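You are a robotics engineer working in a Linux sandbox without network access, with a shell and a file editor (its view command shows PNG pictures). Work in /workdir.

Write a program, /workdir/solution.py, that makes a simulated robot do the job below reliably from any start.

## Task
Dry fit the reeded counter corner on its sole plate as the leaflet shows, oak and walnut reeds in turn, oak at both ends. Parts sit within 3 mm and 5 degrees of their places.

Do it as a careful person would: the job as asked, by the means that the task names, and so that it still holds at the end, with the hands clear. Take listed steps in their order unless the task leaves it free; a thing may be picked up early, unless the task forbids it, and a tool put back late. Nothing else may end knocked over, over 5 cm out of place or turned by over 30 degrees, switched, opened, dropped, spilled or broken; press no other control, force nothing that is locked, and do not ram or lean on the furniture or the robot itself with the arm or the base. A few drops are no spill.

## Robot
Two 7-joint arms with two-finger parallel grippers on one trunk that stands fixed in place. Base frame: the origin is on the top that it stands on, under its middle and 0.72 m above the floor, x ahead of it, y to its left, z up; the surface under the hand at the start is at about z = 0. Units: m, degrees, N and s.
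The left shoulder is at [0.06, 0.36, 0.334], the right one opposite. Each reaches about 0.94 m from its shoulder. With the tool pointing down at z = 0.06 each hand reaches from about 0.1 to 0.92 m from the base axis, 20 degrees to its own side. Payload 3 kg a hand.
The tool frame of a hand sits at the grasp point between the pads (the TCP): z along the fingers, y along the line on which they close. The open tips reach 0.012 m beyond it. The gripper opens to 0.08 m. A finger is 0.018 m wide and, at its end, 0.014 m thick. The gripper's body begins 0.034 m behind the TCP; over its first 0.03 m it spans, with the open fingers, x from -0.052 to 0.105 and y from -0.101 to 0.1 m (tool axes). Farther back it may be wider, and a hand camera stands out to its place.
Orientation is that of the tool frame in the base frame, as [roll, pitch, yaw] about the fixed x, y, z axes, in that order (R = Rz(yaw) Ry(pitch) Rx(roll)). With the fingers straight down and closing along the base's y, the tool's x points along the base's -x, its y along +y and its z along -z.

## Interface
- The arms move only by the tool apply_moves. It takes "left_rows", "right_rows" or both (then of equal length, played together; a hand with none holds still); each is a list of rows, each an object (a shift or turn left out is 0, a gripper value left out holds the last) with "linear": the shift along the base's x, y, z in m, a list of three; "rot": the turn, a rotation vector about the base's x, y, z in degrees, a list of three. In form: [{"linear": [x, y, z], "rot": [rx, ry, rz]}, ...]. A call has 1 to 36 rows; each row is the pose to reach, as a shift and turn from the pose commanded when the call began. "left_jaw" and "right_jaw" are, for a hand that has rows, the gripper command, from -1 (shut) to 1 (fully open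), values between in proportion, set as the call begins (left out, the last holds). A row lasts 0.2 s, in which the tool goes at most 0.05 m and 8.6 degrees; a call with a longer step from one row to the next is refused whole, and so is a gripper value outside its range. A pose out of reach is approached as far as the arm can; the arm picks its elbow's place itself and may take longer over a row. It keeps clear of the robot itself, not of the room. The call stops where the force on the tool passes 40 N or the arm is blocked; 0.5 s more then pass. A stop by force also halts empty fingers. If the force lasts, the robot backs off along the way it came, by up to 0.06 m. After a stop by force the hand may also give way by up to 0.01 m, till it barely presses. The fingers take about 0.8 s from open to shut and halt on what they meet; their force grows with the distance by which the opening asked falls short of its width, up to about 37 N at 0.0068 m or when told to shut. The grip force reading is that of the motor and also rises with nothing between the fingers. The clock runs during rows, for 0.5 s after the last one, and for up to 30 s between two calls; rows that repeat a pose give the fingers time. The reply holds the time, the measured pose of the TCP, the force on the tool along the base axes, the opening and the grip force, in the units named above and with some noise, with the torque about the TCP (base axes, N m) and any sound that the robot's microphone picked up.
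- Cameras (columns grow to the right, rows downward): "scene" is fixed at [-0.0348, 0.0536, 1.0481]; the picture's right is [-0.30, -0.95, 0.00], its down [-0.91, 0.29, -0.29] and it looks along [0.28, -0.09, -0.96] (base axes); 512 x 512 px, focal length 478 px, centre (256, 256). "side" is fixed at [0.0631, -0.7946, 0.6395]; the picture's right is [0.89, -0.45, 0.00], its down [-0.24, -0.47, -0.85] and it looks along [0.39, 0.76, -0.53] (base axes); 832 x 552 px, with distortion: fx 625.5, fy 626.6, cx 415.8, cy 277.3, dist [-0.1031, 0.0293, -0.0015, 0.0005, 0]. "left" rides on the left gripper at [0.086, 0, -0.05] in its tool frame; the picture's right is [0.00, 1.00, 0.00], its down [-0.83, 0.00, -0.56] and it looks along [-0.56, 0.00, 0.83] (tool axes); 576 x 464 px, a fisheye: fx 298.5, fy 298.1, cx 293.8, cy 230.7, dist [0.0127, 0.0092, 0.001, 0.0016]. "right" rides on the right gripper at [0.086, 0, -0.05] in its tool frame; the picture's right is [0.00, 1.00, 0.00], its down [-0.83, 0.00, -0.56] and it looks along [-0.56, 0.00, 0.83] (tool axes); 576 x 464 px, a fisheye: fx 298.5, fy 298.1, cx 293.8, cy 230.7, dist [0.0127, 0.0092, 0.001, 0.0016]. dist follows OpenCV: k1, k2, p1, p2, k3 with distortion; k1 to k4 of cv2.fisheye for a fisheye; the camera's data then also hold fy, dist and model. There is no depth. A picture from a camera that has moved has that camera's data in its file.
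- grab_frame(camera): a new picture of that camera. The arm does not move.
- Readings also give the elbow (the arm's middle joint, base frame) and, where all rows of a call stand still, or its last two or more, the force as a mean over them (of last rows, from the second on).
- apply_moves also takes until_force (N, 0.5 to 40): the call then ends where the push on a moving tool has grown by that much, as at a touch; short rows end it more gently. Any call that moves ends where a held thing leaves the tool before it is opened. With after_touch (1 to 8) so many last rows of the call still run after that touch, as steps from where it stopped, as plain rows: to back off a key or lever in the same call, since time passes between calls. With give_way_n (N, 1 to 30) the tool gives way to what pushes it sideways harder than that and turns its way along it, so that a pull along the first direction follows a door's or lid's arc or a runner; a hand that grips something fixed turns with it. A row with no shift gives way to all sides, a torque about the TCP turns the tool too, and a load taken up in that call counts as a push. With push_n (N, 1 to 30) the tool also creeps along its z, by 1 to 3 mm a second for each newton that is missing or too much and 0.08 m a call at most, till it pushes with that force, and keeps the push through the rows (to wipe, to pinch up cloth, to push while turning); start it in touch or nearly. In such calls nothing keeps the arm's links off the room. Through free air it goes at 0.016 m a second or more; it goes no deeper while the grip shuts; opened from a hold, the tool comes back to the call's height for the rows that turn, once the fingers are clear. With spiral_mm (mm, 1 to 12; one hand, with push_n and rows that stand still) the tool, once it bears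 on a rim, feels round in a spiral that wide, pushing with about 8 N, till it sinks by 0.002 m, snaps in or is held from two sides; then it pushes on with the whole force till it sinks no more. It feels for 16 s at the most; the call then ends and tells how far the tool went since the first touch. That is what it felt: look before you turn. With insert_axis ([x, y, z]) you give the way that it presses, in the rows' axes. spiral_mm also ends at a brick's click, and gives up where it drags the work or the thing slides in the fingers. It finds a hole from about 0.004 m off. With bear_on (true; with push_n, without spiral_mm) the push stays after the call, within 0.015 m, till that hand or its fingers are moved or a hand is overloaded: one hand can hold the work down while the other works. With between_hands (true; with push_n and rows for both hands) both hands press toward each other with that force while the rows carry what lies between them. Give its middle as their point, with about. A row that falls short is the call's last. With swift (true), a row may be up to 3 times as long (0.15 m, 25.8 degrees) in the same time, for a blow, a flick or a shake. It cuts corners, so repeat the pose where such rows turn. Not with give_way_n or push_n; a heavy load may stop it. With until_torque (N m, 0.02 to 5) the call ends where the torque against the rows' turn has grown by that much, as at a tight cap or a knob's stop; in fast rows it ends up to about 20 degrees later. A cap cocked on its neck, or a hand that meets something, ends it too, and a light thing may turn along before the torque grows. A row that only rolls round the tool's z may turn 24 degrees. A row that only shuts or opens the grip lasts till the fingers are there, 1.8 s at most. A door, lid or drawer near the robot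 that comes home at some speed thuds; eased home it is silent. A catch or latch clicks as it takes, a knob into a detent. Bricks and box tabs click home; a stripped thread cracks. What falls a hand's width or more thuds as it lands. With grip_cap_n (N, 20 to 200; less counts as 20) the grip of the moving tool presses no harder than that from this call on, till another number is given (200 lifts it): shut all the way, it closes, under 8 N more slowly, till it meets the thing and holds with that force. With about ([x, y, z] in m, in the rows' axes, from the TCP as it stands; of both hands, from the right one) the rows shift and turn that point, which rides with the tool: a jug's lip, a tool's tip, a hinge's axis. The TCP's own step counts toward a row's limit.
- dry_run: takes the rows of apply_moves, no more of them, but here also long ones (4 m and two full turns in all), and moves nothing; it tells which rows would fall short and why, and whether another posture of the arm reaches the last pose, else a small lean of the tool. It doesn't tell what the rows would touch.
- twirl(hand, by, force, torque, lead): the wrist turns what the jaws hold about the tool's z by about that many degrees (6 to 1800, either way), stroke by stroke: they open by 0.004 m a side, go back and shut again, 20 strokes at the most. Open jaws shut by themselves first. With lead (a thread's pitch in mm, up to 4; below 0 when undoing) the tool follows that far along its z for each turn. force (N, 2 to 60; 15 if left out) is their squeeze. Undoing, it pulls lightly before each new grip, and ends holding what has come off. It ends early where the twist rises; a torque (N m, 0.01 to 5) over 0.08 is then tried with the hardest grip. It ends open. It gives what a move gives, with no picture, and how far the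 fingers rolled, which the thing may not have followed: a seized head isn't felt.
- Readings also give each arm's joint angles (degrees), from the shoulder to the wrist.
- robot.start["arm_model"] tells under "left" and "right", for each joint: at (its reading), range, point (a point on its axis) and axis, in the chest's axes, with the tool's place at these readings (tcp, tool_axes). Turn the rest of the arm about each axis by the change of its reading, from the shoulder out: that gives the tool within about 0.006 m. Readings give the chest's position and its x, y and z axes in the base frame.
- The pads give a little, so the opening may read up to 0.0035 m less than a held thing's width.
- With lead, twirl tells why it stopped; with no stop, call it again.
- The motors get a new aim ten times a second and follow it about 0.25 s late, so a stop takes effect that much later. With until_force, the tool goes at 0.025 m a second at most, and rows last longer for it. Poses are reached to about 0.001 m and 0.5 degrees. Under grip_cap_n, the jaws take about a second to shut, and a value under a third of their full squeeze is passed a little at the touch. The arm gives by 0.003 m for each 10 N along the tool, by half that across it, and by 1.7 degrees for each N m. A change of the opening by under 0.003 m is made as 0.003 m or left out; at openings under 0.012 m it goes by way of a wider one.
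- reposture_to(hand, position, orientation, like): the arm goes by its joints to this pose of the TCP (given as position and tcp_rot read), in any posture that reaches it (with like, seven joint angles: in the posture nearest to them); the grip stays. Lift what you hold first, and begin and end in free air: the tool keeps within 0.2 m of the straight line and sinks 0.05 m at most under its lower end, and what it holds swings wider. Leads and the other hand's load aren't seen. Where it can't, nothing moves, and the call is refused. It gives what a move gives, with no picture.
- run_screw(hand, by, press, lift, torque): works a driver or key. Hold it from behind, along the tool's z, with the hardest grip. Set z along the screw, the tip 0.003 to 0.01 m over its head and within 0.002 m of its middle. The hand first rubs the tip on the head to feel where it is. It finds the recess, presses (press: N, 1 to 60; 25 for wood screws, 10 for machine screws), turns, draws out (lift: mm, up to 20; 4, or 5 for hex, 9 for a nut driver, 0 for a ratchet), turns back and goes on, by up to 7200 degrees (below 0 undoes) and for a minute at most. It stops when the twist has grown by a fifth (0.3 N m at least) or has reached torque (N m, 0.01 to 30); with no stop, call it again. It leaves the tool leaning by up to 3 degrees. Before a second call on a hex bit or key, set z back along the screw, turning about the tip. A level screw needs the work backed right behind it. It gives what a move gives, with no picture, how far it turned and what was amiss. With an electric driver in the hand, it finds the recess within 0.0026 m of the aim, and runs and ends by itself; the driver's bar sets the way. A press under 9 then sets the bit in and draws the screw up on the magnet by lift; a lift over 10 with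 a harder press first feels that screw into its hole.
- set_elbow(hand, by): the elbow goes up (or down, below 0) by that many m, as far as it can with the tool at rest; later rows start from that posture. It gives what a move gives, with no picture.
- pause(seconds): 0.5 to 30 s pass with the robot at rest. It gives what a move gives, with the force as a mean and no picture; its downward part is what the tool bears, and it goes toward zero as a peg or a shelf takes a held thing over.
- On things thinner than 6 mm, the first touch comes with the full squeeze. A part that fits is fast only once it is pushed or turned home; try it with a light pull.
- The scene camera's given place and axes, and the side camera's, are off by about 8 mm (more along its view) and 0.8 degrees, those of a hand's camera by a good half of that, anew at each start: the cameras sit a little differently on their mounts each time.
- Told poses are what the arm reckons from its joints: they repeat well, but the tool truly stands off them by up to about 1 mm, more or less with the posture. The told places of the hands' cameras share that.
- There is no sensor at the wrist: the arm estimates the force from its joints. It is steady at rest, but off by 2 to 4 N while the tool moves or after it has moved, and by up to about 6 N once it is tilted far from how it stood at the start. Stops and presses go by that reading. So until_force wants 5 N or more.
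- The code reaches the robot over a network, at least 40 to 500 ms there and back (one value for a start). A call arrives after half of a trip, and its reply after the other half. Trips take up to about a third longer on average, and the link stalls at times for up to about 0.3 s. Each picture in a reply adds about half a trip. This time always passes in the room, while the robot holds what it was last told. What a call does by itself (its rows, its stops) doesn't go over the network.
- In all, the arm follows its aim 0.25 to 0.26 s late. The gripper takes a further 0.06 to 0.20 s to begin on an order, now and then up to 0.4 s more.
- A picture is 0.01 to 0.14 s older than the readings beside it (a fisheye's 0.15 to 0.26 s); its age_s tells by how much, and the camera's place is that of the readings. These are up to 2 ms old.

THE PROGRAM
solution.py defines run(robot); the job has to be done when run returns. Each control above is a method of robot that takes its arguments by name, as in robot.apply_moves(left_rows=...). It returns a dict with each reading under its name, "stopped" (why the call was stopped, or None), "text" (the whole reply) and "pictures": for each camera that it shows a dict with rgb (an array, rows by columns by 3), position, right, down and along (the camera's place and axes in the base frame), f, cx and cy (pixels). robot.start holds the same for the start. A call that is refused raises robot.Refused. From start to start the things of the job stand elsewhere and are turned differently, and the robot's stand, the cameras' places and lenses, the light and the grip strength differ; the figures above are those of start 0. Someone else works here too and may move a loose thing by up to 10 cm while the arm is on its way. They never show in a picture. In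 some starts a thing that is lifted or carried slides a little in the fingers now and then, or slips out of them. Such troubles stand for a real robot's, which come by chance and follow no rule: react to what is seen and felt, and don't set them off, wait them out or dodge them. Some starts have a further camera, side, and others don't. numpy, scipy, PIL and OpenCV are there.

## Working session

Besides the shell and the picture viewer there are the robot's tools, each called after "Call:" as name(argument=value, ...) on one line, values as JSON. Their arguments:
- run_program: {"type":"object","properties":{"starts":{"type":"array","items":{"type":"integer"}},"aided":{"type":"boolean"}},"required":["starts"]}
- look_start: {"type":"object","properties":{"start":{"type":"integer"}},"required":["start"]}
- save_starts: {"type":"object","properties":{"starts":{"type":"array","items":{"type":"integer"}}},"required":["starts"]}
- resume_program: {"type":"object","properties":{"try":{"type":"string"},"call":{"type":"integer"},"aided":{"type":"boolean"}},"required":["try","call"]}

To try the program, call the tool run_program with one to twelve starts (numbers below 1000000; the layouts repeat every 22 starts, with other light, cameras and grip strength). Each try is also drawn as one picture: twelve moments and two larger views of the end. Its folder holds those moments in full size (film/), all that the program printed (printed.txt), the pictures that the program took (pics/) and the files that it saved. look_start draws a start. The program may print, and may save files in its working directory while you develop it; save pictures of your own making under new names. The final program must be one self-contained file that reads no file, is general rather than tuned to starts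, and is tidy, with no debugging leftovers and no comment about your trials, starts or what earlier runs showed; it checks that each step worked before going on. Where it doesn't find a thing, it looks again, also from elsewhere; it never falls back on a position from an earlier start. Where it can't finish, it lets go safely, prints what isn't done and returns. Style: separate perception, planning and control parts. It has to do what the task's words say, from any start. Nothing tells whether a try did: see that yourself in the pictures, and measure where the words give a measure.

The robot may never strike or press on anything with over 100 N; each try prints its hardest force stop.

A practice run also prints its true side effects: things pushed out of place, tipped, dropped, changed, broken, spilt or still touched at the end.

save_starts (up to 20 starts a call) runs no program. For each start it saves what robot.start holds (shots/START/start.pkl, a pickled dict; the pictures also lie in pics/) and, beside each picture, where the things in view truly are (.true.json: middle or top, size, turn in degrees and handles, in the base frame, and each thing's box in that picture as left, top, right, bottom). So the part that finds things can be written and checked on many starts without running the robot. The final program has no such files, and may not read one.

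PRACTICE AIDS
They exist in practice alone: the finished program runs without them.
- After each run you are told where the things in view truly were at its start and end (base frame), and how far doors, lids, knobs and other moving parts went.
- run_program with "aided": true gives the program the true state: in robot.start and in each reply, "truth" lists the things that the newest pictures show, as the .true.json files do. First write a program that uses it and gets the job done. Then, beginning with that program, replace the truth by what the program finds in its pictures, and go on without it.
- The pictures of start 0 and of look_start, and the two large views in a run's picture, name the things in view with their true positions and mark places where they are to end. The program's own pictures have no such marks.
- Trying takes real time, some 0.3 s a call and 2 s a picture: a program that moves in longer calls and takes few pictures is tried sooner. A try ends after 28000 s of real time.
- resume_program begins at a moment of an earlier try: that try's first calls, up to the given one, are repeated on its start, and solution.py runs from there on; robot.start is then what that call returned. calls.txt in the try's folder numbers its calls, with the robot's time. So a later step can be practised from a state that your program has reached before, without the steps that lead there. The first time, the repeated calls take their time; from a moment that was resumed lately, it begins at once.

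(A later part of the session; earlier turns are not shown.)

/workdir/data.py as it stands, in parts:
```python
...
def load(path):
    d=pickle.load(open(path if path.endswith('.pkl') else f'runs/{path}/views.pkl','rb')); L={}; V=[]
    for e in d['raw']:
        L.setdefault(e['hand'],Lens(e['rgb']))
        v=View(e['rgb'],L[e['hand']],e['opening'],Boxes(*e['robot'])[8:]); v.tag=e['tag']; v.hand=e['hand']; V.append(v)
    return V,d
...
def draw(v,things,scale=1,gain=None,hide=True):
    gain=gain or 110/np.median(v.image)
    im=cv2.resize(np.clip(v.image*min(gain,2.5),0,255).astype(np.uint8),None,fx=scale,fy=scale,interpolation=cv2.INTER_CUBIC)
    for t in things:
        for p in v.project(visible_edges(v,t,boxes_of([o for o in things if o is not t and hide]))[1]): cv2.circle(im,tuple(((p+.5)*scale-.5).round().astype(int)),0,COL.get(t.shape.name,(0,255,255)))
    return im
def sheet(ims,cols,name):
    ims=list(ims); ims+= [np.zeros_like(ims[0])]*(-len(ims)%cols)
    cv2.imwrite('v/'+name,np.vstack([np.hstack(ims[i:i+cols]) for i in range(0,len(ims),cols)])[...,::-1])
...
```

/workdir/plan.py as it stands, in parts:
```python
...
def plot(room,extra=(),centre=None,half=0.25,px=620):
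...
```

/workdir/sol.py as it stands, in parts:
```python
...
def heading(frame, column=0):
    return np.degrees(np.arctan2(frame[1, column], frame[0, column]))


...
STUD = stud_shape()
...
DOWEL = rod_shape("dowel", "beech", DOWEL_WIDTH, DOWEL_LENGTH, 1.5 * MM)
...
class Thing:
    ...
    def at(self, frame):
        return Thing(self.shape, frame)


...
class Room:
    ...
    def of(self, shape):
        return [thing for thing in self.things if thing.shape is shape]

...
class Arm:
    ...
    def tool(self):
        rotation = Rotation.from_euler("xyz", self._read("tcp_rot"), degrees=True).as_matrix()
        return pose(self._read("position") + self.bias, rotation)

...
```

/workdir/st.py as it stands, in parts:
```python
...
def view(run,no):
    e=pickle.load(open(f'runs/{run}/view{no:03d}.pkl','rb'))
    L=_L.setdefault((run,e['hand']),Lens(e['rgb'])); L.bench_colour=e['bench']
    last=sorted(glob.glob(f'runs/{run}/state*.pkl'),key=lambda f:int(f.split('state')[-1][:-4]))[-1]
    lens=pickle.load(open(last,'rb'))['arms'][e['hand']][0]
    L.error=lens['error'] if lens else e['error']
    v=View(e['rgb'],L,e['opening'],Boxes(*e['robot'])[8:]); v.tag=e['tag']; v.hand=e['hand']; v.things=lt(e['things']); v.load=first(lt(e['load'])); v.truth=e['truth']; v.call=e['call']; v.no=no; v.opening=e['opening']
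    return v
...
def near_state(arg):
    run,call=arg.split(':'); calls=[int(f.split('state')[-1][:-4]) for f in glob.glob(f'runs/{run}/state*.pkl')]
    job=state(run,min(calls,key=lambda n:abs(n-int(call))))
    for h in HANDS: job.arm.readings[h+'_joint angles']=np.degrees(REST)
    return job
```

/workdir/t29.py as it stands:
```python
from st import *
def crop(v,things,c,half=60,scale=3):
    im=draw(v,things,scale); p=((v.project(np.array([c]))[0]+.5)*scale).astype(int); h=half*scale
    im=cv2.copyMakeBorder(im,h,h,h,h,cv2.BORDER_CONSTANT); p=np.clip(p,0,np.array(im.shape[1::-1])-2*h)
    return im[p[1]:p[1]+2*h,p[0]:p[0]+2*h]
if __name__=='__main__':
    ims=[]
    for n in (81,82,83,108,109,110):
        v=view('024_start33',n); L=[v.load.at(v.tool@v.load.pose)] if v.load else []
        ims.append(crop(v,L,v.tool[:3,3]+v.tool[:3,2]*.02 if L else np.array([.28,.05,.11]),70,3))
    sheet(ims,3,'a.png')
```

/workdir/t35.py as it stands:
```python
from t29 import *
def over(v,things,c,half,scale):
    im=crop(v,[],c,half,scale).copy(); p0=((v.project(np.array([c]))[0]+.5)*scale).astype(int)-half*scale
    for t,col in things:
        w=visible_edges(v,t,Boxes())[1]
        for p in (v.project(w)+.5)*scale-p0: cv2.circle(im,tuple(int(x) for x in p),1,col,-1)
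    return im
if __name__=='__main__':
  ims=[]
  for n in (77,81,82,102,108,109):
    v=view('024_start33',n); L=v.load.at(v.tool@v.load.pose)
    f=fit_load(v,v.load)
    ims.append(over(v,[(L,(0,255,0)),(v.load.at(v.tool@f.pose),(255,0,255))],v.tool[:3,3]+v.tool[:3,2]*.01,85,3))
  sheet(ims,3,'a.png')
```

Call:
run_program(starts=[44,45,46,48,53,54,55,56,58,62,63,65], aided=true)

```text
start 44: the program ran to its end; ended at 999 s after 511 calls; force stops 0; side effects: none; picture: runs/025_start44/film.png
truly, at the start (base frame, m): curved top rib middle [0.205, 0.224, 0.009], turned -107.0 degrees; curved oak cap middle [0.19, -0.176, 0.011], turned 9.0 degrees; oak reed middle [0.427, 0.347, 0.059], turned -90.0 degrees; walnut reed middle [0.428, 0.293, 0.059], turned -90.0 degrees; oak reed middle [0.428, 0.239, 0.059], turned -90.0 degrees; walnut reed middle [0.484, 0.32, 0.059], turned -90.0 degrees; oak reed middle [0.484, 0.266, 0.059], turned -90.0 degrees; walnut reed middle [0.428, 0.185, 0.059], turned -90.0 degrees; oak reed middle [0.484, 0.212, 0.059], turned -90.0 degrees; walnut reed middle [0.485, 0.158, 0.059], turned -90.0 degrees; oak reed middle [0.429, 0.131, 0.059], turned -90.0 degrees; plywood stud middle [0.51, -0.135, 0.051], turned -85.0 degrees; plywood stud middle [0.52, -0.395, 0.051], turned -24.0 degrees; plywood stud middle [0.426, -0.026, 0.051], turned 167.0 degrees; plywood stud middle [0.309, -0.127, 0.032], turned -147.0 degrees; beech dowel middle [0.19, -0.055, 0.014], turned 136.0 degrees
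truly, at the end (base frame, m): curved top rib middle [0.289, 0.05, 0.103], turned -90.0 degrees; curved oak cap middle [0.288, 0.051, 0.123], turned -90.0 degrees; oak reed middle [0.295, -0.062, 0.059], turned -174.0 degrees; walnut reed middle [0.258, 0.02, 0.059], turned -79.0 degrees; oak reed middle [0.265, 0.109, 0.059], turned 125.0 degrees; walnut reed middle [0.278, -0.037, 0.059], turned -148.0 degrees; oak reed middle [0.266, -0.009, 0.059], turned -124.0 degrees; walnut reed middle [0.278, 0.137, 0.059], turned 152.0 degrees; oak reed middle [0.255, 0.05, 0.059], turned -58.0 degrees; walnut reed middle [0.258, 0.08, 0.059], turned 164.0 degrees; oak reed middle [0.295, 0.162, 0.059], turned 109.0 degrees; plywood stud middle [0.285, 0.082, 0.059], turned 78.0 degrees; plywood stud middle [0.285, 0.018, 0.059], turned 102.0 degrees; plywood stud middle [0.31, 0.139, 0.059], turned 54.0 degrees; plywood stud middle [0.31, -0.039, 0.059], turned 126.0 degrees; beech dowel middle [0.294, 0.112, 0.114], turned 81.0 degrees
The corner is dry fitted.

start 45: the program ran to its end; ended at 1107 s after 631 calls; force stops 0; side effects: none; picture: runs/025_start45/film.png
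truly, at the start (base frame, m): curved top rib middle [0.137, 0.607, 0.009], turned 55.0 degrees; curved oak cap middle [0.192, -0.039, 0.011], turned -85.0 degrees; oak reed middle [0.392, 0.559, 0.059], turned -95.0 degrees; walnut reed middle [0.387, 0.505, 0.059], turned -95.0 degrees; oak reed middle [0.382, 0.451, 0.059], turned -95.0 degrees; walnut reed middle [0.445, 0.526, 0.059], turned -95.0 degrees; oak reed middle [0.44, 0.473, 0.059], turned -95.0 degrees; walnut reed middle [0.377, 0.397, 0.059], turned -95.0 degrees; oak reed middle [0.435, 0.419, 0.059], turned -95.0 degrees; walnut reed middle [0.43, 0.365, 0.059], turned -95.0 degrees; oak reed middle [0.372, 0.343, 0.059], turned -95.0 degrees; plywood stud middle [0.295, 0.038, 0.051], turned -134.0 degrees; plywood stud middle [0.488, 0.195, 0.051], turned -89.0 degrees; plywood stud middle [0.4, -0.253, 0.051], turned 105.0 degrees; plywood stud middle [0.538, -0.063, 0.02], turned 89.0 degrees; beech dowel middle [0.476, -0.221, 0.014], turned -1.0 degrees
truly, at the end (base frame, m): curved top rib middle [0.239, 0.2, 0.103], turned -90.0 degrees; curved oak cap middle [0.239, 0.201, 0.123], turned -90.0 degrees; oak reed middle [0.205, 0.2, 0.059], turned 102.0 degrees; walnut reed middle [0.228, 0.113, 0.059], turned -172.0 degrees; oak reed middle [0.245, 0.088, 0.059], turned 124.0 degrees; walnut reed middle [0.208, 0.17, 0.059], turned -117.0 degrees; oak reed middle [0.215, 0.259, 0.059], turned -12.0 degrees; walnut reed middle [0.228, 0.287, 0.059], turned -17.0 degrees; oak reed middle [0.215, 0.141, 0.059], turned 146.0 degrees; walnut reed middle [0.208, 0.23, 0.059], turned -79.0 degrees; oak reed middle [0.245, 0.312, 0.059], turned 104.0 degrees; plywood stud middle [0.26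, 0.289, 0.059], turned 54.0 degrees; plywood stud middle [0.26, 0.11, 0.059], turned 126.0 degrees; plywood stud middle [0.235, 0.231, 0.059], turned -102.0 degrees; plywood stud middle [0.235, 0.168, 0.059], turned 102.0 degrees; beech dowel middle [0.244, 0.138, 0.114], turned -12.0 degrees
The corner is dry fitted.

start 46: the program ran to its end; ended at 1037 s after 528 calls; force stops 0; side effects: none; picture: runs/025_start46/film.png
truly, at the start (base frame, m): curved top rib middle [0.201, 0.23, 0.009], turned 98.0 degrees; curved oak cap middle [0.182, -0.14, 0.011], turned 55.0 degrees; oak reed middle [0.36, 0.432, 0.059], turned -82.0 degrees; walnut reed middle [0.368, 0.379, 0.059], turned -82.0 degrees; oak reed middle [0.376, 0.325, 0.059], turned -82.0 degrees; walnut reed middle [0.419, 0.414, 0.059], turned -82.0 degrees; oak reed middle [0.427, 0.36, 0.059], turned -82.0 degrees; walnut reed middle [0.383, 0.272, 0.059], turned -82.0 degrees; oak reed middle [0.435, 0.307, 0.059], turned -82.0 degrees; walnut reed middle [0.443, 0.253, 0.059], turned -82.0 degrees; oak reed middle [0.391, 0.219, 0.059], turned -82.0 degrees; plywood stud middle [0.406, 0.067, 0.051], turned 91.0 degrees; plywood stud middle [0.523, -0.024, 0.051], turned 173.0 degrees; plywood stud middle [0.523, 0.046, 0.051], turned 18.0 degrees; plywood stud middle [0.3, -0.352, 0.051], turned 107.0 degrees; beech dowel middle [0.508, -0.29, 0.014], turned -171.0 degrees
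truly, at the end (base frame, m): curved top rib middle [0.289, 0.05, 0.103], turned -90.0 degrees; curved oak cap middle [0.289, 0.049, 0.123], turned -90.0 degrees; oak reed middle [0.295, -0.062, 0.059], turned -123.0 degrees; walnut reed middle [0.258, 0.02, 0.059], turned -35.0 degrees; oak reed middle [0.266, 0.109, 0.059], turned -146.0 degrees; walnut reed middle [0.278, -0.037, 0.059], turned -101.0 degrees; oak reed middle [0.265, -0.009, 0.059], turned 168.0 degrees; walnut reed middle [0.278, 0.136, 0.059], turned 164.0 degrees; oak reed middle [0.255, 0.05, 0.059], turned -65.0 degrees; walnut reed middle [0.258, 0.08, 0.059], turned -98.0 degrees; oak reed middle [0.295, 0.162, 0.059], turned -169.0 degrees; plywood stud middle [0.31, 0.139, 0.059], turned -126.0 degrees; plywood stud middle [0.31, -0.039, 0.059], turned -54.0 degrees; plywood stud middle [0.284, 0.082, 0.059], turned -102.0 degrees; plywood stud middle [0.285, 0.018, 0.059], turned -78.0 degrees; beech dowel middle [0.295, -0.012, 0.114], turned 58.0 degrees
The corner is dry fitted.

start 48: the program ran to its end; ended at 988 s after 525 calls; force stops 0; side effects: none; picture: runs/025_start48/film.png
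truly, at the start (base frame, m): curved top rib middle [0.267, 0.385, 0.009], turned -121.0 degrees; curved oak cap middle [0.206, -0.155, 0.011], turned 109.0 degrees; oak reed middle [0.432, 0.505, 0.059], turned -92.0 degrees; walnut reed middle [0.43, 0.451, 0.059], turned -92.0 degrees; oak reed middle [0.428, 0.397, 0.059], turned -92.0 degrees; walnut reed middle [0.487, 0.475, 0.059], turned -92.0 degrees; oak reed middle [0.485, 0.421, 0.059], turned -92.0 degrees; walnut reed middle [0.425, 0.343, 0.059], turned -92.0 degrees; oak reed middle [0.482, 0.368, 0.059], turned -92.0 degrees; walnut reed middle [0.48, 0.314, 0.059], turned -92.0 degrees; oak reed middle [0.423, 0.289, 0.059], turned -92.0 degrees; plywood stud middle [0.337, -0.021, 0.051], turned 141.0 degrees; plywood stud middle [0.338, 0.152, 0.051], turned -87.0 degrees; plywood stud middle [0.204, 0.05, 0.051], turned -25.0 degrees; plywood stud middle [0.462, -0.303, 0.051], turned 29.0 degrees; beech dowel middle [0.539, 0.183, 0.014], turned 107.0 degrees
truly, at the end (base frame, m): curved top rib middle [0.289, 0.15, 0.103], turned -90.0 degrees; curved oak cap middle [0.289, 0.15, 0.123], turned -90.0 degrees; oak reed middle [0.266, 0.209, 0.059], turned -167.0 degrees; walnut reed middle [0.258, 0.12, 0.059], turned -150.0 degrees; oak reed middle [0.266, 0.091, 0.059], turned 134.0 degrees; walnut reed middle [0.258, 0.18, 0.059], turned -132.0 degrees; oak reed middle [0.255, 0.15, 0.059], turned 169.0 degrees; walnut reed middle [0.278, 0.063, 0.059], turned -168.0 degrees; oak reed middle [0.295, 0.038, 0.059], turned -168.0 degrees; walnut reed middle [0.278, 0.237, 0.059], turned 148.0 degrees; oak reed middle [0.295, 0.262, 0.059], turned 148.0 degrees; plywood stud middle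 [0.31, 0.061, 0.059], turned 126.0 degrees; plywood stud middle [0.31, 0.239, 0.059], turned 54.0 degrees; plywood stud middle [0.284, 0.118, 0.059], turned 102.0 degrees; beech dowel middle [0.294, 0.212, 0.114], turned -10.0 degrees; beech dowel middle [0.294, 0.088, 0.114], turned -3.0 degrees
Setback: the walnut reed slipped out of the left hand.
The corner is dry fitted.

start 53: the program ran to its end; ended at 1137 s after 610 calls; force stops 0; side effects: none; picture: runs/025_start53/film.png
truly, at the start (base frame, m): curved top rib middle [0.243, 0.452, 0.009], turned 74.0 degrees; curved oak cap middle [0.298, -0.366, 0.011], turned 85.0 degrees; oak reed middle [0.455, 0.385, 0.059], turned -101.0 degrees; walnut reed middle [0.445, 0.332, 0.059], turned -101.0 degrees; oak reed middle [0.434, 0.279, 0.059], turned -101.0 degrees; walnut reed middle [0.505, 0.347, 0.059], turned -101.0 degrees; oak reed middle [0.494, 0.294, 0.059], turned -101.0 degrees; walnut reed middle [0.423, 0.226, 0.059], turned -101.0 degrees; oak reed middle [0.484, 0.241, 0.059], turned -101.0 degrees; walnut reed middle [0.473, 0.188, 0.059], turned -101.0 degrees; oak reed middle [0.413, 0.173, 0.059], turned -101.0 degrees; plywood stud middle [0.456, 0.066, 0.051], turned 124.0 degrees; plywood stud middle [0.198, -0.243, 0.051], turned -62.0 degrees; plywood stud middle [0.429, -0.024, 0.051], turned 169.0 degrees; plywood stud middle [0.58, -0.176, 0.009], turned 86.0 degrees; beech dowel middle [0.413, 0.091, 0.014], turned 128.0 degrees
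truly, at the end (base frame, m): curved top rib middle [0.289, 0.05, 0.103], turned -90.0 degrees; curved oak cap middle [0.289, 0.051, 0.123], turned -90.0 degrees; oak reed middle [0.266, 0.11, 0.059], turned 125.0 degrees; walnut reed middle [0.258, 0.02, 0.059], turned -6.0 degrees; oak reed middle [0.266, -0.009, 0.059], turned -168.0 degrees; walnut reed middle [0.278, -0.036, 0.059], turned -81.0 degrees; oak reed middle [0.295, 0.162, 0.059], turned 122.0 degrees; walnut reed middle [0.278, 0.137, 0.059], turned -125.0 degrees; oak reed middle [0.295, -0.062, 0.059], turned -98.0 degrees; walnut reed middle [0.258, 0.08, 0.059], turned -108.0 degrees; oak reed middle [0.256, 0.05, 0.059], turned -129.0 degrees; plywood stud middle [0.31, 0.139, 0.059], turned -126.0 degrees; plywood stud middle [0.285, 0.018, 0.059], turned -78.0 degrees; plywood stud middle [0.311, -0.039, 0.059], turned 126.0 degrees; plywood stud middle [0.285, 0.082, 0.059], turned 78.0 degrees; beech dowel middle [0.295, 0.112, 0.114], turned 10.0 degrees
Setback: the stud slipped out of the right hand.
Setback: the stud does not seem to sit right.
Setback: the dowel slipped out of the right hand.
The corner is dry fitted.

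start 54: the program ran to its end; ended at 421 s after 239 calls; force stops 0; side effects: none; picture: runs/025_start54/film.png
truly, at the start (base frame, m): curved top rib middle [0.169, 0.074, 0.009], turned 89.0 degrees; curved oak cap middle [0.118, -0.574, 0.011], turned 78.0 degrees; oak reed middle [0.376, 0.125, 0.059], turned -84.0 degrees; walnut reed middle [0.381, 0.072, 0.059], turned -84.0 degrees; oak reed middle [0.386, 0.018, 0.059], turned -84.0 degrees; walnut reed middle [0.434, 0.104, 0.059], turned -84.0 degrees; oak reed middle [0.44, 0.05, 0.059], turned -84.0 degrees; walnut reed middle [0.392, -0.036, 0.059], turned -84.0 degrees; oak reed middle [0.445, -0.004, 0.059], turned -84.0 degrees; walnut reed middle [0.45, -0.057, 0.059], turned -84.0 degrees; oak reed middle [0.397, -0.09, 0.059], turned -84.0 degrees; plywood stud middle [0.456, -0.614, 0.051], turned -131.0 degrees; plywood stud middle [0.276, -0.367, 0.051], turned 146.0 degrees; plywood stud middle [0.409, -0.201, 0.051], turned 1.0 degrees; plywood stud middle [0.335, -0.602, 0.051], turned -42.0 degrees; beech dowel middle [0.477, -0.315, 0.014], turned -168.0 degrees
truly, at the end (base frame, m): curved top rib middle [0.169, 0.074, 0.009], turned 89.0 degrees; curved oak cap middle [0.118, -0.574, 0.011], turned 78.0 degrees; oak reed middle [0.376, 0.125, 0.059], turned -84.0 degrees; walnut reed middle [0.381, 0.072, 0.059], turned -84.0 degrees; oak reed middle [0.386, 0.018, 0.059], turned -84.0 degrees; walnut reed middle [0.434, 0.104, 0.059], turned -84.0 degrees; oak reed middle [0.44, 0.05, 0.059], turned -84.0 degrees; walnut reed middle [0.392, -0.036, 0.059], turned -84.0 degrees; oak reed middle [0.445, -0.004, 0.059], turned -84.0 degrees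; walnut reed middle [0.45, -0.057, 0.059], turned -84.0 degrees; oak reed middle [0.397, -0.09, 0.059], turned -84.0 degrees; plywood stud middle [0.485, -0.324, 0.009], turned -3.0 degrees; plywood stud middle [0.26, -0.061, 0.059], turned -126.0 degrees; plywood stud middle [0.26, -0.239, 0.059], turned -54.0 degrees; plywood stud middle [0.234, -0.118, 0.059], turned 79.0 degrees; beech dowel middle [0.492, -0.393, 0.006], turned -14.0 degrees
Setback: the stud clung to the right hand.
Setback: the stud clung to the right hand.
Setback: the stud clung to the right hand.
Setback: the stud clung to the right hand.
Setback: the stud clung to the right hand.
Setback: the stud clung to the right hand.
Not fitted: stud, top rib, oak reed, oak reed, oak reed, oak reed, oak reed, walnut reed, walnut reed, walnut reed, walnut reed, dowel, dowel, dowel, cap.

start 55: the program ran to its end; ended at 1179 s after 641 calls; force stops 0; side effects: none; picture: runs/025_start55/film.png
truly, at the start (base frame, m): curved top rib middle [0.252, 0.168, 0.009], turned -124.0 degrees; curved oak cap middle [0.289, -0.294, 0.011], turned -94.0 degrees; oak reed middle [0.442, 0.453, 0.059], turned -87.0 degrees; walnut reed middle [0.445, 0.399, 0.059], turned -87.0 degrees; oak reed middle [0.448, 0.345, 0.059], turned -87.0 degrees; walnut reed middle [0.5, 0.429, 0.059], turned -87.0 degrees; oak reed middle [0.502, 0.375, 0.059], turned -87.0 degrees; walnut reed middle [0.451, 0.291, 0.059], turned -87.0 degrees; oak reed middle [0.505, 0.321, 0.059], turned -87.0 degrees; walnut reed middle [0.508, 0.267, 0.059], turned -87.0 degrees; oak reed middle [0.453, 0.237, 0.059], turned -87.0 degrees; plywood stud middle [0.421, 0.123, 0.051], turned 54.0 degrees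; plywood stud middle [0.413, -0.432, 0.02], turned 62.0 degrees; plywood stud middle [0.516, -0.015, 0.051], turned 45.0 degrees; plywood stud middle [0.425, -0.005, 0.051], turned 0.0 degrees; beech dowel middle [0.198, -0.309, 0.014], turned -83.0 degrees
truly, at the end (base frame, m): curved top rib middle [0.289, 0.049, 0.103], turned -90.0 degrees; curved oak cap middle [0.289, -0.294, 0.011], turned -94.0 degrees; oak reed middle [0.265, 0.109, 0.059], turned 170.0 degrees; walnut reed middle [0.258, 0.02, 0.059], turned -170.0 degrees; oak reed middle [0.256, 0.05, 0.059], turned 102.0 degrees; walnut reed middle [0.278, -0.037, 0.059], turned -57.0 degrees; oak reed middle [0.295, -0.062, 0.059], turned 165.0 degrees; walnut reed middle [0.278, 0.136, 0.059], turned -119.0 degrees; oak reed middle [0.266, -0.01, 0.059], turned 158.0 degrees; walnut reed middle [0.258, 0.08, 0.059], turned -61.0 degrees; oak reed middle [0.295, 0.161, 0.059], turned 102.0 degrees; plywood stud middle [0.31, 0.139, 0.059], turned -126.0 degrees; plywood stud middle [0.31, -0.04, 0.059], turned 126.0 degrees; plywood stud middle [0.285, 0.018, 0.059], turned 102.0 degrees; plywood stud middle [0.284, 0.081, 0.059], turned -102.0 degrees; beech dowel middle [0.185, -0.3, 0.006], turned -125.0 degrees
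Setback: the dowel slipped out of the left hand.
Setback: the dowel slipped out of the right hand.
Not fitted: dowel, cap.

start 56: the program ran to its end; ended at 1111 s after 592 calls; force stops 0; side effects: none; picture: runs/025_start56/film.png
truly, at the start (base frame, m): curved top rib middle [0.23, 0.339, 0.009], turned -80.0 degrees; curved oak cap middle [0.119, -0.041, 0.011], turned -88.0 degrees; oak reed middle [0.394, 0.376, 0.059], turned -88.0 degrees; walnut reed middle [0.396, 0.322, 0.059], turned -88.0 degrees; oak reed middle [0.398, 0.268, 0.059], turned -88.0 degrees; walnut reed middle [0.451, 0.351, 0.059], turned -88.0 degrees; oak reed middle [0.453, 0.297, 0.059], turned -88.0 degrees; walnut reed middle [0.4, 0.214, 0.059], turned -88.0 degrees; oak reed middle [0.455, 0.243, 0.059], turned -88.0 degrees; walnut reed middle [0.457, 0.189, 0.059], turned -88.0 degrees; oak reed middle [0.401, 0.16, 0.059], turned -88.0 degrees; plywood stud middle [0.352, -0.021, 0.009], turned 134.0 degrees; plywood stud middle [0.489, -0.417, 0.051], turned 61.0 degrees; plywood stud middle [0.259, -0.292, 0.051], turned -142.0 degrees; plywood stud middle [0.36, -0.535, 0.02], turned 4.0 degrees; beech dowel middle [0.182, -0.38, 0.014], turned -122.0 degrees
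truly, at the end (base frame, m): curved top rib middle [0.239, 0.0, 0.103], turned -90.0 degrees; curved oak cap middle [0.238, 0.0, 0.123], turned -90.0 degrees; oak reed middle [0.245, -0.112, 0.059], turned 101.0 degrees; walnut reed middle [0.228, 0.087, 0.059], turned -79.0 degrees; oak reed middle [0.215, 0.059, 0.059], turned -80.0 degrees; walnut reed middle [0.228, -0.087, 0.059], turned -128.0 degrees; oak reed middle [0.216, -0.06, 0.059], turned 147.0 degrees; walnut reed middle [0.208, 0.03, 0.059], turned 146.0 degrees; oak reed middle [0.205, 0.0, 0.059], turned -57.0 degrees; walnut reed middle [0.209, -0.03, 0.059], turned -169.0 degrees; oak reed middle [0.245, 0.112, 0.059], turned 148.0 degrees; plywood stud middle [0.26, 0.089, 0.059], turned 54.0 degrees; plywood stud middle [0.235, -0.031, 0.059], turned 102.0 degrees; plywood stud middle [0.235, 0.032, 0.059], turned -102.0 degrees; plywood stud middle [0.26, -0.089, 0.059], turned -54.0 degrees; beech dowel middle [0.244, -0.062, 0.114], turned -160.0 degrees
The corner is dry fitted.

start 58: the program ran to its end; ended at 885 s after 531 calls; force stops 0; side effects: none; picture: runs/025_start58/film.png
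truly, at the start (base frame, m): curved top rib middle [0.273, 0.146, 0.009], turned -102.0 degrees; curved oak cap middle [0.219, -0.52, 0.011], turned 163.0 degrees; oak reed middle [0.444, 0.246, 0.059], turned -86.0 degrees; walnut reed middle [0.448, 0.192, 0.059], turned -86.0 degrees; oak reed middle [0.451, 0.138, 0.059], turned -86.0 degrees; walnut reed middle [0.502, 0.223, 0.059], turned -86.0 degrees; oak reed middle [0.505, 0.169, 0.059], turned -86.0 degrees; walnut reed middle [0.454, 0.085, 0.059], turned -86.0 degrees; oak reed middle [0.509, 0.115, 0.059], turned -86.0 degrees; walnut reed middle [0.512, 0.061, 0.059], turned -86.0 degrees; oak reed middle [0.458, 0.031, 0.059], turned -86.0 degrees; plywood stud middle [0.486, -0.103, 0.051], turned -144.0 degrees; plywood stud middle [0.52, -0.358, 0.051], turned -137.0 degrees; plywood stud middle [0.532, -0.222, 0.009], turned -14.0 degrees; plywood stud middle [0.347, -0.296, 0.051], turned -71.0 degrees; beech dowel middle [0.499, -0.047, 0.014], turned -59.0 degrees
truly, at the end (base frame, m): curved top rib middle [0.289, -0.15, 0.103], turned -90.0 degrees; curved oak cap middle [0.289, -0.15, 0.123], turned -90.0 degrees; oak reed middle [0.295, -0.261, 0.059], turned 173.0 degrees; walnut reed middle [0.258, -0.18, 0.059], turned -78.0 degrees; oak reed middle [0.266, -0.091, 0.059], turned -147.0 degrees; walnut reed middle [0.278, -0.236, 0.059], turned -124.0 degrees; oak reed middle [0.266, -0.209, 0.059], turned 163.0 degrees; walnut reed middle [0.278, -0.064, 0.059], turned -170.0 degrees; oak reed middle [0.256, -0.15, 0.059], turned 168.0 degrees; walnut reed middle [0.258, -0.12, 0.059], turned -122.0 degrees; oak reed middle [0.295, -0.038, 0.059], turned -78.0 degrees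; plywood stud middle [0.31, -0.239, 0.059], turned 126.0 degrees; plywood stud middle [0.284, -0.118, 0.059], turned -102.0 degrees; plywood stud middle [0.284, -0.181, 0.059], turned -78.0 degrees; plywood stud middle [0.31, -0.06, 0.059], turned 54.0 degrees; beech dowel middle [0.294, -0.212, 0.114], turned -154.0 degrees
The corner is dry fitted.

start 62: the program ran to its end; ended at 1102 s after 617 calls; force stops 0; side effects: none; picture: runs/025_start62/film.png
truly, at the start (base frame, m): curved top rib middle [0.129, 0.161, 0.009], turned -4.0 degrees; curved oak cap middle [0.214, -0.319, 0.011], turned 105.0 degrees; oak reed middle [0.429, 0.399, 0.059], turned -94.0 degrees; walnut reed middle [0.425, 0.345, 0.059], turned -94.0 degrees; oak reed middle [0.421, 0.291, 0.059], turned -94.0 degrees; walnut reed middle [0.483, 0.368, 0.059], turned -94.0 degrees; oak reed middle [0.479, 0.314, 0.059], turned -94.0 degrees; walnut reed middle [0.417, 0.237, 0.059], turned -94.0 degrees; oak reed middle [0.475, 0.26, 0.059], turned -94.0 degrees; walnut reed middle [0.471, 0.206, 0.059], turned -94.0 degrees; oak reed middle [0.413, 0.183, 0.059], turned -94.0 degrees; plywood stud middle [0.209, -0.146, 0.051], turned -7.0 degrees; plywood stud middle [0.552, -0.282, 0.051], turned 72.0 degrees; plywood stud middle [0.36, -0.052, 0.01], turned -2.0 degrees; plywood stud middle [0.463, -0.441, 0.051], turned -101.0 degrees; beech dowel middle [0.421, -0.07, 0.014], turned 33.0 degrees
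truly, at the end (base frame, m): curved top rib middle [0.289, 0.0, 0.103], turned -90.0 degrees; curved oak cap middle [0.289, 0.0, 0.123], turned -90.0 degrees; oak reed middle [0.295, -0.111, 0.059], turned -171.0 degrees; walnut reed middle [0.258, -0.03, 0.059], turned -118.0 degrees; oak reed middle [0.266, 0.059, 0.059], turned 125.0 degrees; walnut reed middle [0.278, -0.087, 0.059], turned 144.0 degrees; oak reed middle [0.265, -0.059, 0.059], turned -100.0 degrees; walnut reed middle [0.278, 0.087, 0.059], turned -121.0 degrees; oak reed middle [0.255, 0.0, 0.059], turned -98.0 degrees; walnut reed middle [0.258, 0.03, 0.059], turned 123.0 degrees; oak reed middle [0.295, 0.111, 0.059], turned -100.0 degrees; plywood stud middle [0.31, 0.09, 0.059], turned -126.0 degrees; plywood stud middle [0.284, 0.032, 0.059], turned 78.0 degrees; plywood stud middle [0.31, -0.089, 0.059], turned 126.0 degrees; plywood stud middle [0.284, -0.031, 0.059], turned -78.0 degrees; beech dowel middle [0.281, 0.0, 0.114], turned -129.0 degrees
Setback: the cap is not where it was.
Setback: the stud slipped out of the right hand.
Setback: the walnut reed slipped out of the left hand.
The corner is dry fitted.

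start 63: the program ran to its end; ended at 1249 s after 693 calls; force stops 0; side effects: none; picture: runs/025_start63/film.png
truly, at the start (base frame, m): curved top rib middle [0.156, 0.16, 0.009], turned 160.0 degrees; curved oak cap middle [0.209, -0.541, 0.011], turned -169.0 degrees; oak reed middle [0.386, 0.245, 0.059], turned -89.0 degrees; walnut reed middle [0.387, 0.191, 0.059], turned -89.0 degrees; oak reed middle [0.388, 0.137, 0.059], turned -89.0 degrees; walnut reed middle [0.443, 0.219, 0.059], turned -89.0 degrees; oak reed middle [0.444, 0.165, 0.059], turned -89.0 degrees; walnut reed middle [0.389, 0.083, 0.059], turned -89.0 degrees; oak reed middle [0.445, 0.111, 0.059], turned -89.0 degrees; walnut reed middle [0.446, 0.057, 0.059], turned -89.0 degrees; oak reed middle [0.39, 0.029, 0.059], turned -89.0 degrees; plywood stud middle [0.431, -0.034, 0.009], turned -100.0 degrees; plywood stud middle [0.35, -0.315, 0.02], turned 33.0 degrees; plywood stud middle [0.245, -0.288, 0.051], turned 164.0 degrees; plywood stud middle [0.552, -0.629, 0.009], turned 4.0 degrees; beech dowel middle [0.482, -0.086, 0.014], turned 73.0 degrees
truly, at the end (base frame, m): curved top rib middle [0.289, -0.15, 0.103], turned -90.0 degrees; curved oak cap middle [0.289, -0.15, 0.123], turned -90.0 degrees; oak reed middle [0.295, -0.262, 0.059], turned -144.0 degrees; walnut reed middle [0.258, -0.18, 0.059], turned -168.0 degrees; oak reed middle [0.266, -0.091, 0.059], turned 165.0 degrees; walnut reed middle [0.278, -0.237, 0.059], turned -89.0 degrees; oak reed middle [0.265, -0.209, 0.059], turned -125.0 degrees; walnut reed middle [0.278, -0.063, 0.059], turned -56.0 degrees; oak reed middle [0.255, -0.15, 0.059], turned 124.0 degrees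; walnut reed middle [0.258, -0.12, 0.059], turned 166.0 degrees; oak reed middle [0.295, -0.038, 0.059], turned -79.0 degrees; plywood stud middle [0.284, -0.119, 0.059], turned 78.0 degrees; plywood stud middle [0.31, -0.061, 0.059], turned 54.0 degrees; plywood stud middle [0.31, -0.24, 0.059], turned -54.0 degrees; plywood stud middle [0.284, -0.182, 0.059], turned 102.0 degrees; beech dowel middle [0.281, -0.15, 0.114], turned 75.0 degrees
The corner is dry fitted.

start 65: the program ran to its end; ended at 1007 s after 542 calls; force stops 0; side effects: none; picture: runs/025_start65/film.png
truly, at the start (base frame, m): curved top rib middle [0.243, 0.316, 0.009], turned -69.0 degrees; curved oak cap middle [0.298, -0.31, 0.011], turned -98.0 degrees; oak reed middle [0.408, 0.379, 0.059], turned -81.0 degrees; walnut reed middle [0.416, 0.326, 0.059], turned -81.0 degrees; oak reed middle [0.424, 0.272, 0.059], turned -81.0 degrees; walnut reed middle [0.468, 0.361, 0.059], turned -81.0 degrees; oak reed middle [0.476, 0.307, 0.059], turned -81.0 degrees; walnut reed middle [0.432, 0.219, 0.059], turned -81.0 degrees; oak reed middle [0.484, 0.254, 0.059], turned -81.0 degrees; walnut reed middle [0.492, 0.201, 0.059], turned -81.0 degrees; oak reed middle [0.44, 0.166, 0.059], turned -81.0 degrees; plywood stud middle [0.191, -0.012, 0.051], turned -59.0 degrees; plywood stud middle [0.499, 0.02, 0.051], turned 24.0 degrees; plywood stud middle [0.407, -0.01, 0.051], turned -170.0 degrees; plywood stud middle [0.547, -0.287, 0.051], turned 114.0 degrees; beech dowel middle [0.311, 0.086, 0.014], turned -56.0 degrees
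truly, at the end (base frame, m): curved top rib middle [0.289, 0.05, 0.103], turned -90.0 degrees; curved oak cap middle [0.29, 0.05, 0.123], turned -90.0 degrees; oak reed middle [0.295, -0.062, 0.059], turned -121.0 degrees; walnut reed middle [0.258, 0.02, 0.059], turned -11.0 degrees; oak reed middle [0.266, 0.109, 0.059], turned -122.0 degrees; walnut reed middle [0.278, -0.037, 0.059], turned 37.0 degrees; oak reed middle [0.266, -0.009, 0.059], turned -139.0 degrees; walnut reed middle [0.278, 0.137, 0.059], turned -79.0 degrees; oak reed middle [0.255, 0.05, 0.059], turned -151.0 degrees; walnut reed middle [0.258, 0.08, 0.059], turned -91.0 degrees; oak reed middle [0.295, 0.162, 0.059], turned 102.0 degrees; plywood stud middle [0.311, 0.139, 0.059], turned 54.0 degrees; plywood stud middle [0.284, 0.082, 0.059], turned -102.0 degrees; plywood stud middle [0.31, -0.04, 0.059], turned -54.0 degrees; plywood stud middle [0.285, 0.018, 0.059], turned 102.0 degrees; beech dowel middle [0.295, 0.112, 0.114], turned 119.0 degrees
The corner is dry fitted.
```

```bash
cd /workdir; grep '^\[' runs/025_start54/log.txt | awk '{n=substr($1,2)+0} n>=130' | cut -c1-170 | head -90; echo; grep '^\[' runs/025_start55/log.txt | awk '{n=substr($1,2)+0} n>=440' | cut -c1-170
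```

```text
[130 877s]    move left F [-0.2 -0.2  1.3] w 17.4 z 105.2 stop: None 
[131 880s]    move left F [-2.3  0.5  4.5] w 17.4 z 96.3 stop: None 
[135 892s]   seat v29 True
[135 892s] PLAN 0s right stud [ 334.52 -602.55   51.  ] -> slot2 cost 1.9/0.0/0.5 lean 14 open 38
[140 909s]    _spot stud v30 [ 0.33  0.61  0.    0.   -0.   -0.06] sup 0.87 n 84
[143 917s]    _spot stud v31 [ 0.33 -0.12  0.    0.    0.    0.03] sup 0.87 n 196
[145 923s]    move right F [0.7 2.3 1.3] w 37.4 z 80.2 stop: None 
[151 953s]   load v32 [ 0.48  0.26 -0.45  0.13 -0.01  0.21] sup 0.89 n 132
[151 953s]   guide [ 0.54 -0.48 -0.05  0.02  0.    0.06]
[154 963s]    move right F [-1.  -0.4 -0.7] w 17.4 z 97.2 stop: None 
[155 968s]    move right F [-0.3 -2.2  1.3] w 17.4 z 88.0 stop: stopped in row 4 (right hand): the force on the tool changed by as much as was asked; the commanded pose n
[159 979s]   seat v33 True
[159 980s] PLAN 1s right stud [ 456.04 -614.32   51.  ] -> [ 440.   -189.58   51.  ] cost 0.0/0.0/0.0 lean 0 open 38
[162 993s]    _spot stud v34 [-0.46  0.25  0.   -0.    0.    0.21] sup 0.90 n 94
[165 1002s]    _spot stud v35 [ 0.14  0.08  0.   -0.    0.    0.09] sup 0.90 n 231
[167 1009s]    move right F [ 0.1  0.  -0.4] w 37.4 z 80.4 stop: None 
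[173 1046s]   load v36 [-0.65  0.28  0.2   0.5   0.96 -0.02] sup 0.89 n 152
[174 1054s]    move right F [ 1.1 -1.  -1.5] w 17.4 z 80.8 stop: stopped in row 14 (right hand): the force on the tool changed by as much as was asked; the commanded pose
[178 1068s]    _check stud v37 [ 3.14  0.22  0.   -0.    0.   -6.25] sup 0.00 n 115
[179 1072s] MISHAP the stud clung to the right hand
[184 1089s]   load v38 [-0.06  0.03  0.04  0.16  0.11 -0.04] sup 0.89 n 152
[185 1096s]    move right F [-1.3 -0.4  0.7] w 17.4 z 80.9 stop: stopped in row 13 (right hand): the force on the tool changed by as much as was asked; the commanded pose
[189 1108s]    _check stud v39 [-3.8  -1.93 -0.   -0.   -0.   -3.14] sup 0.00 n 115
[190 1113s] MISHAP the stud clung to the right hand
[195 1130s]   load v40 [ 0.17  0.01 -0.12  0.47 -0.12  0.03] sup 0.88 n 152
[196 1138s]    move right F [-0.3 -1.5  0.7] w 17.4 z 80.7 stop: stopped in row 12 (right hand): the force on the tool changed by as much as was asked; the commanded pose
[200 1151s]    _check stud v41 [-2.19 -1.82 -0.   -0.   -0.   -7.48] sup 0.00 n 113
[201 1157s] MISHAP the stud clung to the right hand
[206 1177s]   load v42 [-0.09 -0.03 -0.02 -0.03  0.09  0.09] sup 0.89 n 152
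[207 1184s]    move right F [ 1.  -0.2 -1. ] w 17.4 z 80.8 stop: stopped in row 12 (right hand): the force on the tool changed by as much as was asked; the commanded pose
[211 1198s]    _check stud v43 [-3.3  -1.12 -0.   -0.   -0.   -5.72] sup 0.00 n 107
[212 1204s] MISHAP the stud clung to the right hand
[217 1221s]   load v44 [-0.24 -0.01  0.13 -0.04  0.2  -0.  ] sup 0.89 n 152
[218 1229s]    move right F [-0.3  1.5 -0.1] w 17.4 z 80.7 stop: stopped in row 13 (right hand): the force on the tool changed by as much as was asked; the commanded pose
[222 1244s]    _check stud v45 [-4.21 -1.46 -0.   -0.   -0.   -6.26] sup 0.00 n 107
[223 1249s] MISHAP the stud clung to the right hand
[228 1265s]   load v46 [ 0.59  0.04 -0.27  0.   -0.44  0.  ] sup 0.89 n 152
[229 1273s]    move right F [ 1.5 -1.4  0.7] w 17.4 z 80.7 stop: stopped in row 12 (right hand): the force on the tool changed by as much as was asked; the commanded pose
[233 1287s]    _check stud v47 [-3.89 -1.82 -0.   -0.   -0.   -5.36] sup 0.00 n 110
[234 1295s] MISHAP the stud clung to the right hand
[236 1317s]    move right F [1.8 2.5 0.9] w 17.4 z 80.5 stop: stopped in row 32 (right hand): the force on the tool changed by as much as was asked; the commanded pose no
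[239 1331s] END open 15 rss 255

[441 1963s]    _spot dowel v75 [-0.24 -0.27 -0.    0.    0.    0.  ] sup 0.97 n 34
[444 1968s]    _spot dowel v76 [ 0.09 -0.51  0.    0.    0.    0.  ] sup 0.94 n 110
[446 1972s]    move left F [0.9 1.4 0. ] w 24.0 z 22.6 stop: None 
[448 1978s]    move left F [ 1.2  0.1 -0.4] w 0.0 z 106.4 stop: stopped in row 5 (left hand): the held thing left the tool; the commanded pose is now the measured one 
[448 1978s] MISHAP the dowel slipped out of the left hand [ 0.2  -0.31  0.1 ]
[463 2018s] RECOUNT 2s lacking {}
[463 2019s] PLAN 1s right dowel [ 580.48 -189.87   14.  ] -> slot14 cost 0.0/0.0/0.3 lean 0 open 32
[469 2038s]    _spot dowel v81 [-0.09  0.27  0.    0.    0.    0.  ] sup 0.99 n 29
[472 2045s]    _spot dowel v82 [ 0.02 -0.37 -0.    0.    0.    0.  ] sup 1.00 n 94
[474 2050s]    move right F [ 0.7 -0.5 -0.6] w 32.0 z 22.1 stop: None 
[477 2068s]     reposture_to stop: stopped (right hand): the held thing left the tool; the commanded pose is now the measured one
[477 2068s] MISHAP the dowel slipped out of the right hand [0.37 0.07 0.16]
[477 2068s]   SWING failed [  69.   10.   -5.  132.    2.   38. -183.] [  57.   11.   -2.  131.    0.   38. -155.]
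[489 2112s] RECOUNT 2s lacking {}
[489 2132s] PLAN 20s right dowel [347.69  53.81   6.65] -> [440.    70.26   5.88] cost 8.7/0.0/0.0 lean 44 open 44
[493 2162s]    _spot dowel v87 [ 0.02 -0.14 -0.   -0.    0.   -1.66] sup 0.99 n 38
[496 2170s]    _spot dowel v88 [ 0.2   0.08  0.   -0.    0.    0.49] sup 0.94 n 110
[498 2173s]    move right F [ 0.4 -3.4 -1.6] w 44.4 z 17.5 stop: None 
[504 2194s]   load v89 [ 4.29  1.24 -4.46 -0.26 -0.17  0.12] sup 0.20 n 30
[505 2200s]    move right F [-1.3 -5.2 -1.3] w 10.8 z 16.6 stop: None 
[509 2209s]    _check dowel v90 [  0.41   1.66   0.    -0.     0.   -28.8 ] sup 0.98 n 38
[509 2210s] PLAN 0s right dowel [440.41  71.92   5.88] -> slot14 cost 1.3/0.0/0.4 lean 30 open 32
[512 2216s]    _spot dowel v91 [-0.15  0.26  0.    0.   -0.   -0.5 ] sup 1.00 n 39
[515 2222s]    _spot dowel v92 [ 0.   -0.09  0.    0.   -0.   -0.27] sup 0.99 n 112
[517 2226s]    move right F [ 0.2 -3.5 -2.4] w 32.0 z 17.3 stop: None 
[524 2252s]   load v93 [ 0.47  0.33  0.27 -0.09 -0.    0.16] sup 0.97 n 43
[524 2252s]   guide None
[527 2264s]    move right F [-0.4 -4.7 -3.8] w 10.8 z 133.9 stop: stopped in row 7 (right hand): the force on the tool changed by as much as was asked; the commanded pose
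[529 2272s]    move right F [-1.  -4.2 -3.4] w 10.8 z 128.4 stop: None 
[530 2276s]    move right F [ 0.1 -3.7 -2.5] w 10.8 z 126.1 stop: None 
[534 2290s]   seat v94 True
[534 2291s] PLAN 1s right dowel [ 476.19 -404.1    14.  ] -> slot15 cost 0.0/0.0/0.3 lean 0 open 32
[537 2302s]    _spot dowel v95 [ 0.14  0.28 -0.    0.    0.    0.  ] sup 1.00 n 29
[540 2309s]    _spot dowel v96 [ 0.14 -0.35  0.    0.    0.    0.  ] sup 1.00 n 94
[542 2312s]    move right F [-0.2 -1.6 -0.3] w 32.0 z 21.5 stop: None 
[548 2332s]   load v97 [ 0.    0.21  0.3  -0.15  0.    0.  ] sup 1.00 n 28
[548 2332s]   guide [ 0.34 -1.02 -0.11  0.    0.02  0.02]
[551 2343s]    move right F [ 1.3 -2.2 -0.7] w 11.2 z 127.4 stop: None 
[552 2346s]    move right F [ 0.9 -2.9  0. ] w 11.2 z 124.2 stop: None 
[556 2363s]   seat v98 True
[556 2432s] PLAN 69s None
[598 2589s] RECOUNT 3s lacking {}
[598 2643s] PLAN 53s None
[640 2797s] RECOUNT 3s lacking {}
[641 2806s] END open 2 rss 273
```

```bash
cd /workdir && cat > t42.py <<'EOF'
from t35 import *
from plan import plot
ims=[]
for n in (36,37,39):
    v=view('025_start54',n); ts=[t for t in v.things if t.shape is STUD and not t.slot]
    im=draw(v,ts+([v.load.at(v.tool@v.load.pose)] if v.load else []),1); ims.append(im)
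    print([ (t['centre'],t['tilt']) for t in v.truth if 'stud' in t['name']])
job=near_state('025_start55:556'); print([(t.middle,heading(t.pose,2)) for t in job.room.of(DOWEL) if not t.slot])
ims.append(cv2.resize(plot(job.room,centre=(.2,-.3),half=.2,px=464),(576,464)))
job=near_state('025_start54:159')
ims.append(cv2.resize(plot(job.room,centre=(.4,-.2),half=.25,px=464),(576,464)))
sheet(ims,3,'a.png')
EOF
python3 t42.py
```

```text
[([0.441, -0.19, 0.09], 1), ([0.26, -0.061, 0.059], 0), ([0.26, -0.239, 0.059], 0), ([0.234, -0.118, 0.059], 0)]
[([0.44, -0.171, 0.133], 3), ([0.26, -0.061, 0.059], 0), ([0.26, -0.239, 0.059], 0), ([0.234, -0.118, 0.059], 0)]
[([0.44, -0.172, 0.133], 3), ([0.26, -0.061, 0.059], 0), ([0.26, -0.239, 0.059], 0), ([0.234, -0.118, 0.059], 0)]
[(array([ 0.184, -0.3  ,  0.007]), np.float64(-35.078473224897195))]
```

View /workdir/v/a.png

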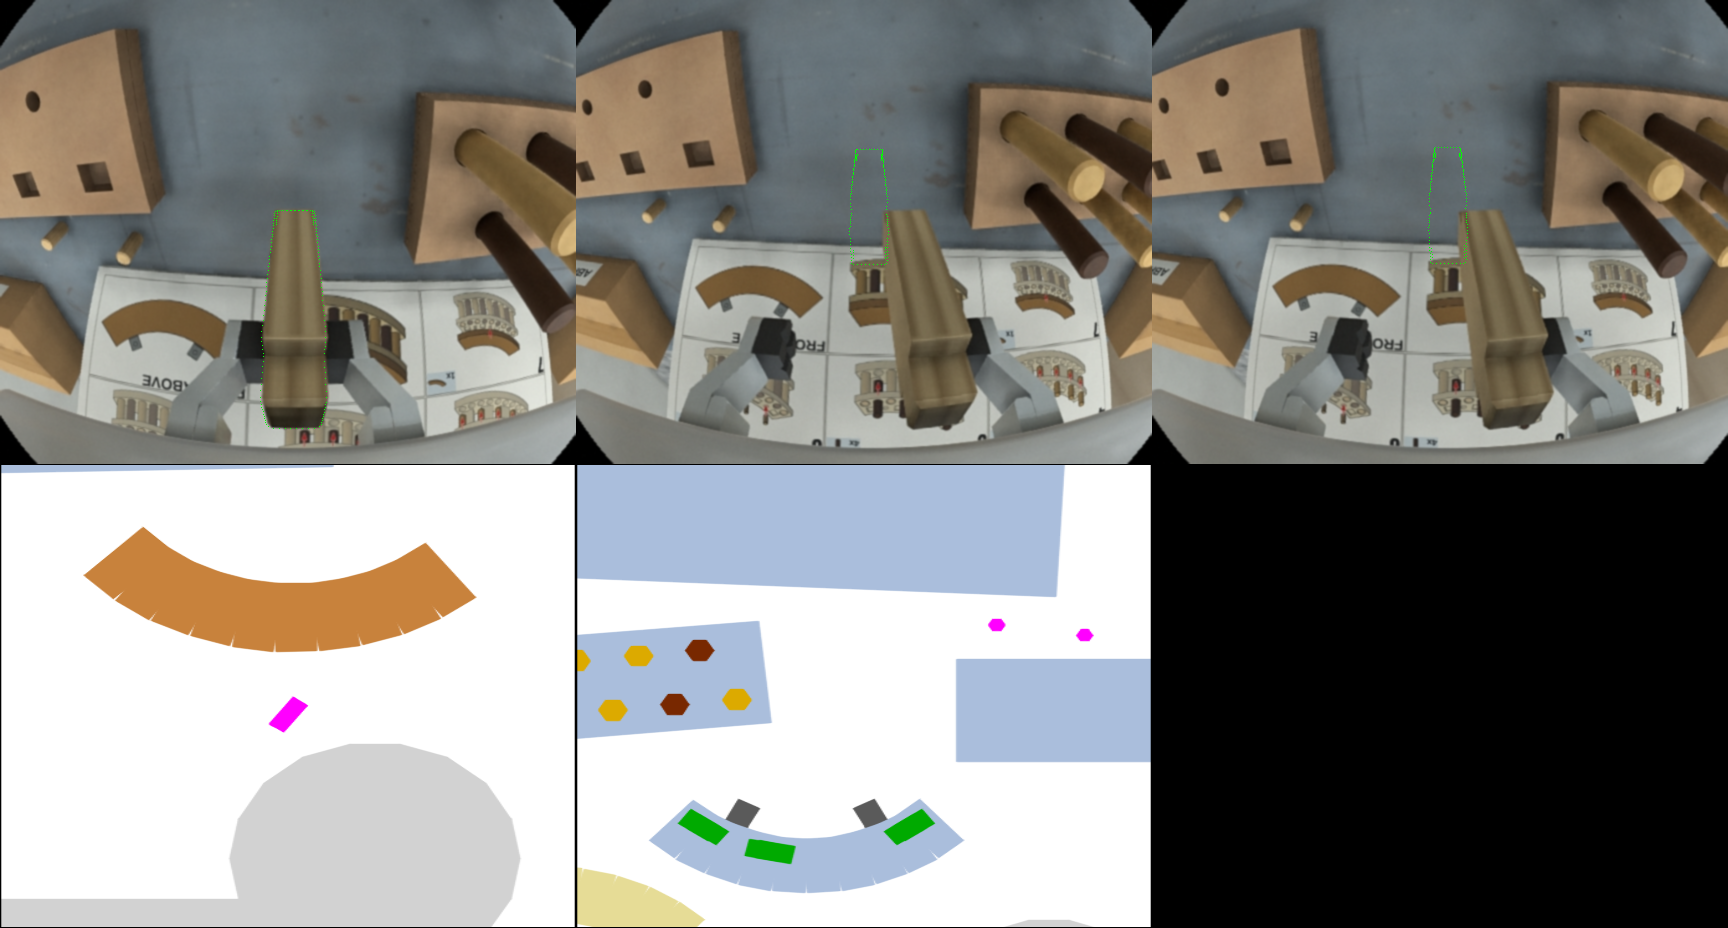

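```bash
cd /workdir && sed -n 172,178p runs/025_start54/calls.txt; cat > solution.py <<'EOF'
import numpy as np
def run(robot):
    def mv(rows, **k):
        r = robot.apply_moves(right_rows=[{"linear": list(x)} for x in rows], **k)
        print(np.round(r['right_position'], 4), r['right_ft_force'], r['right_grip_width'], r['right_finger_force'], r['stopped'])
    def see():
        r = robot.grab_frame(camera='right')
        print('   ', [(t['centre'], t['tilt'], t['yaw']) for t in r['truth'] if 'stud' in t['name'] and t['centre'][0] > .4])
    print(robot.start['right_position'], robot.start['right_grip_width'])
    mv([(0, 0, 0)] * 6, right_jaw=-0.3); see()
    mv([(0, 0, 0)] * 6, right_jaw=0.43); see()
    for k in range(4):
        mv([(0, 0, -0.0015)] * 3)
    see()
    mv([(0, 0, 0.01), (0, 0, 0.02), (0, 0, 0.03), (0, 0, 0.03)]); see()
EOF
```

```text
172 314.2 s pause
173 314.3 s grab_frame
174 317.9 s apply_moves
175 320.0 s apply_moves
176 321.8 s apply_moves
177 322.9 s pause
178 322.9 s grab_frame
```

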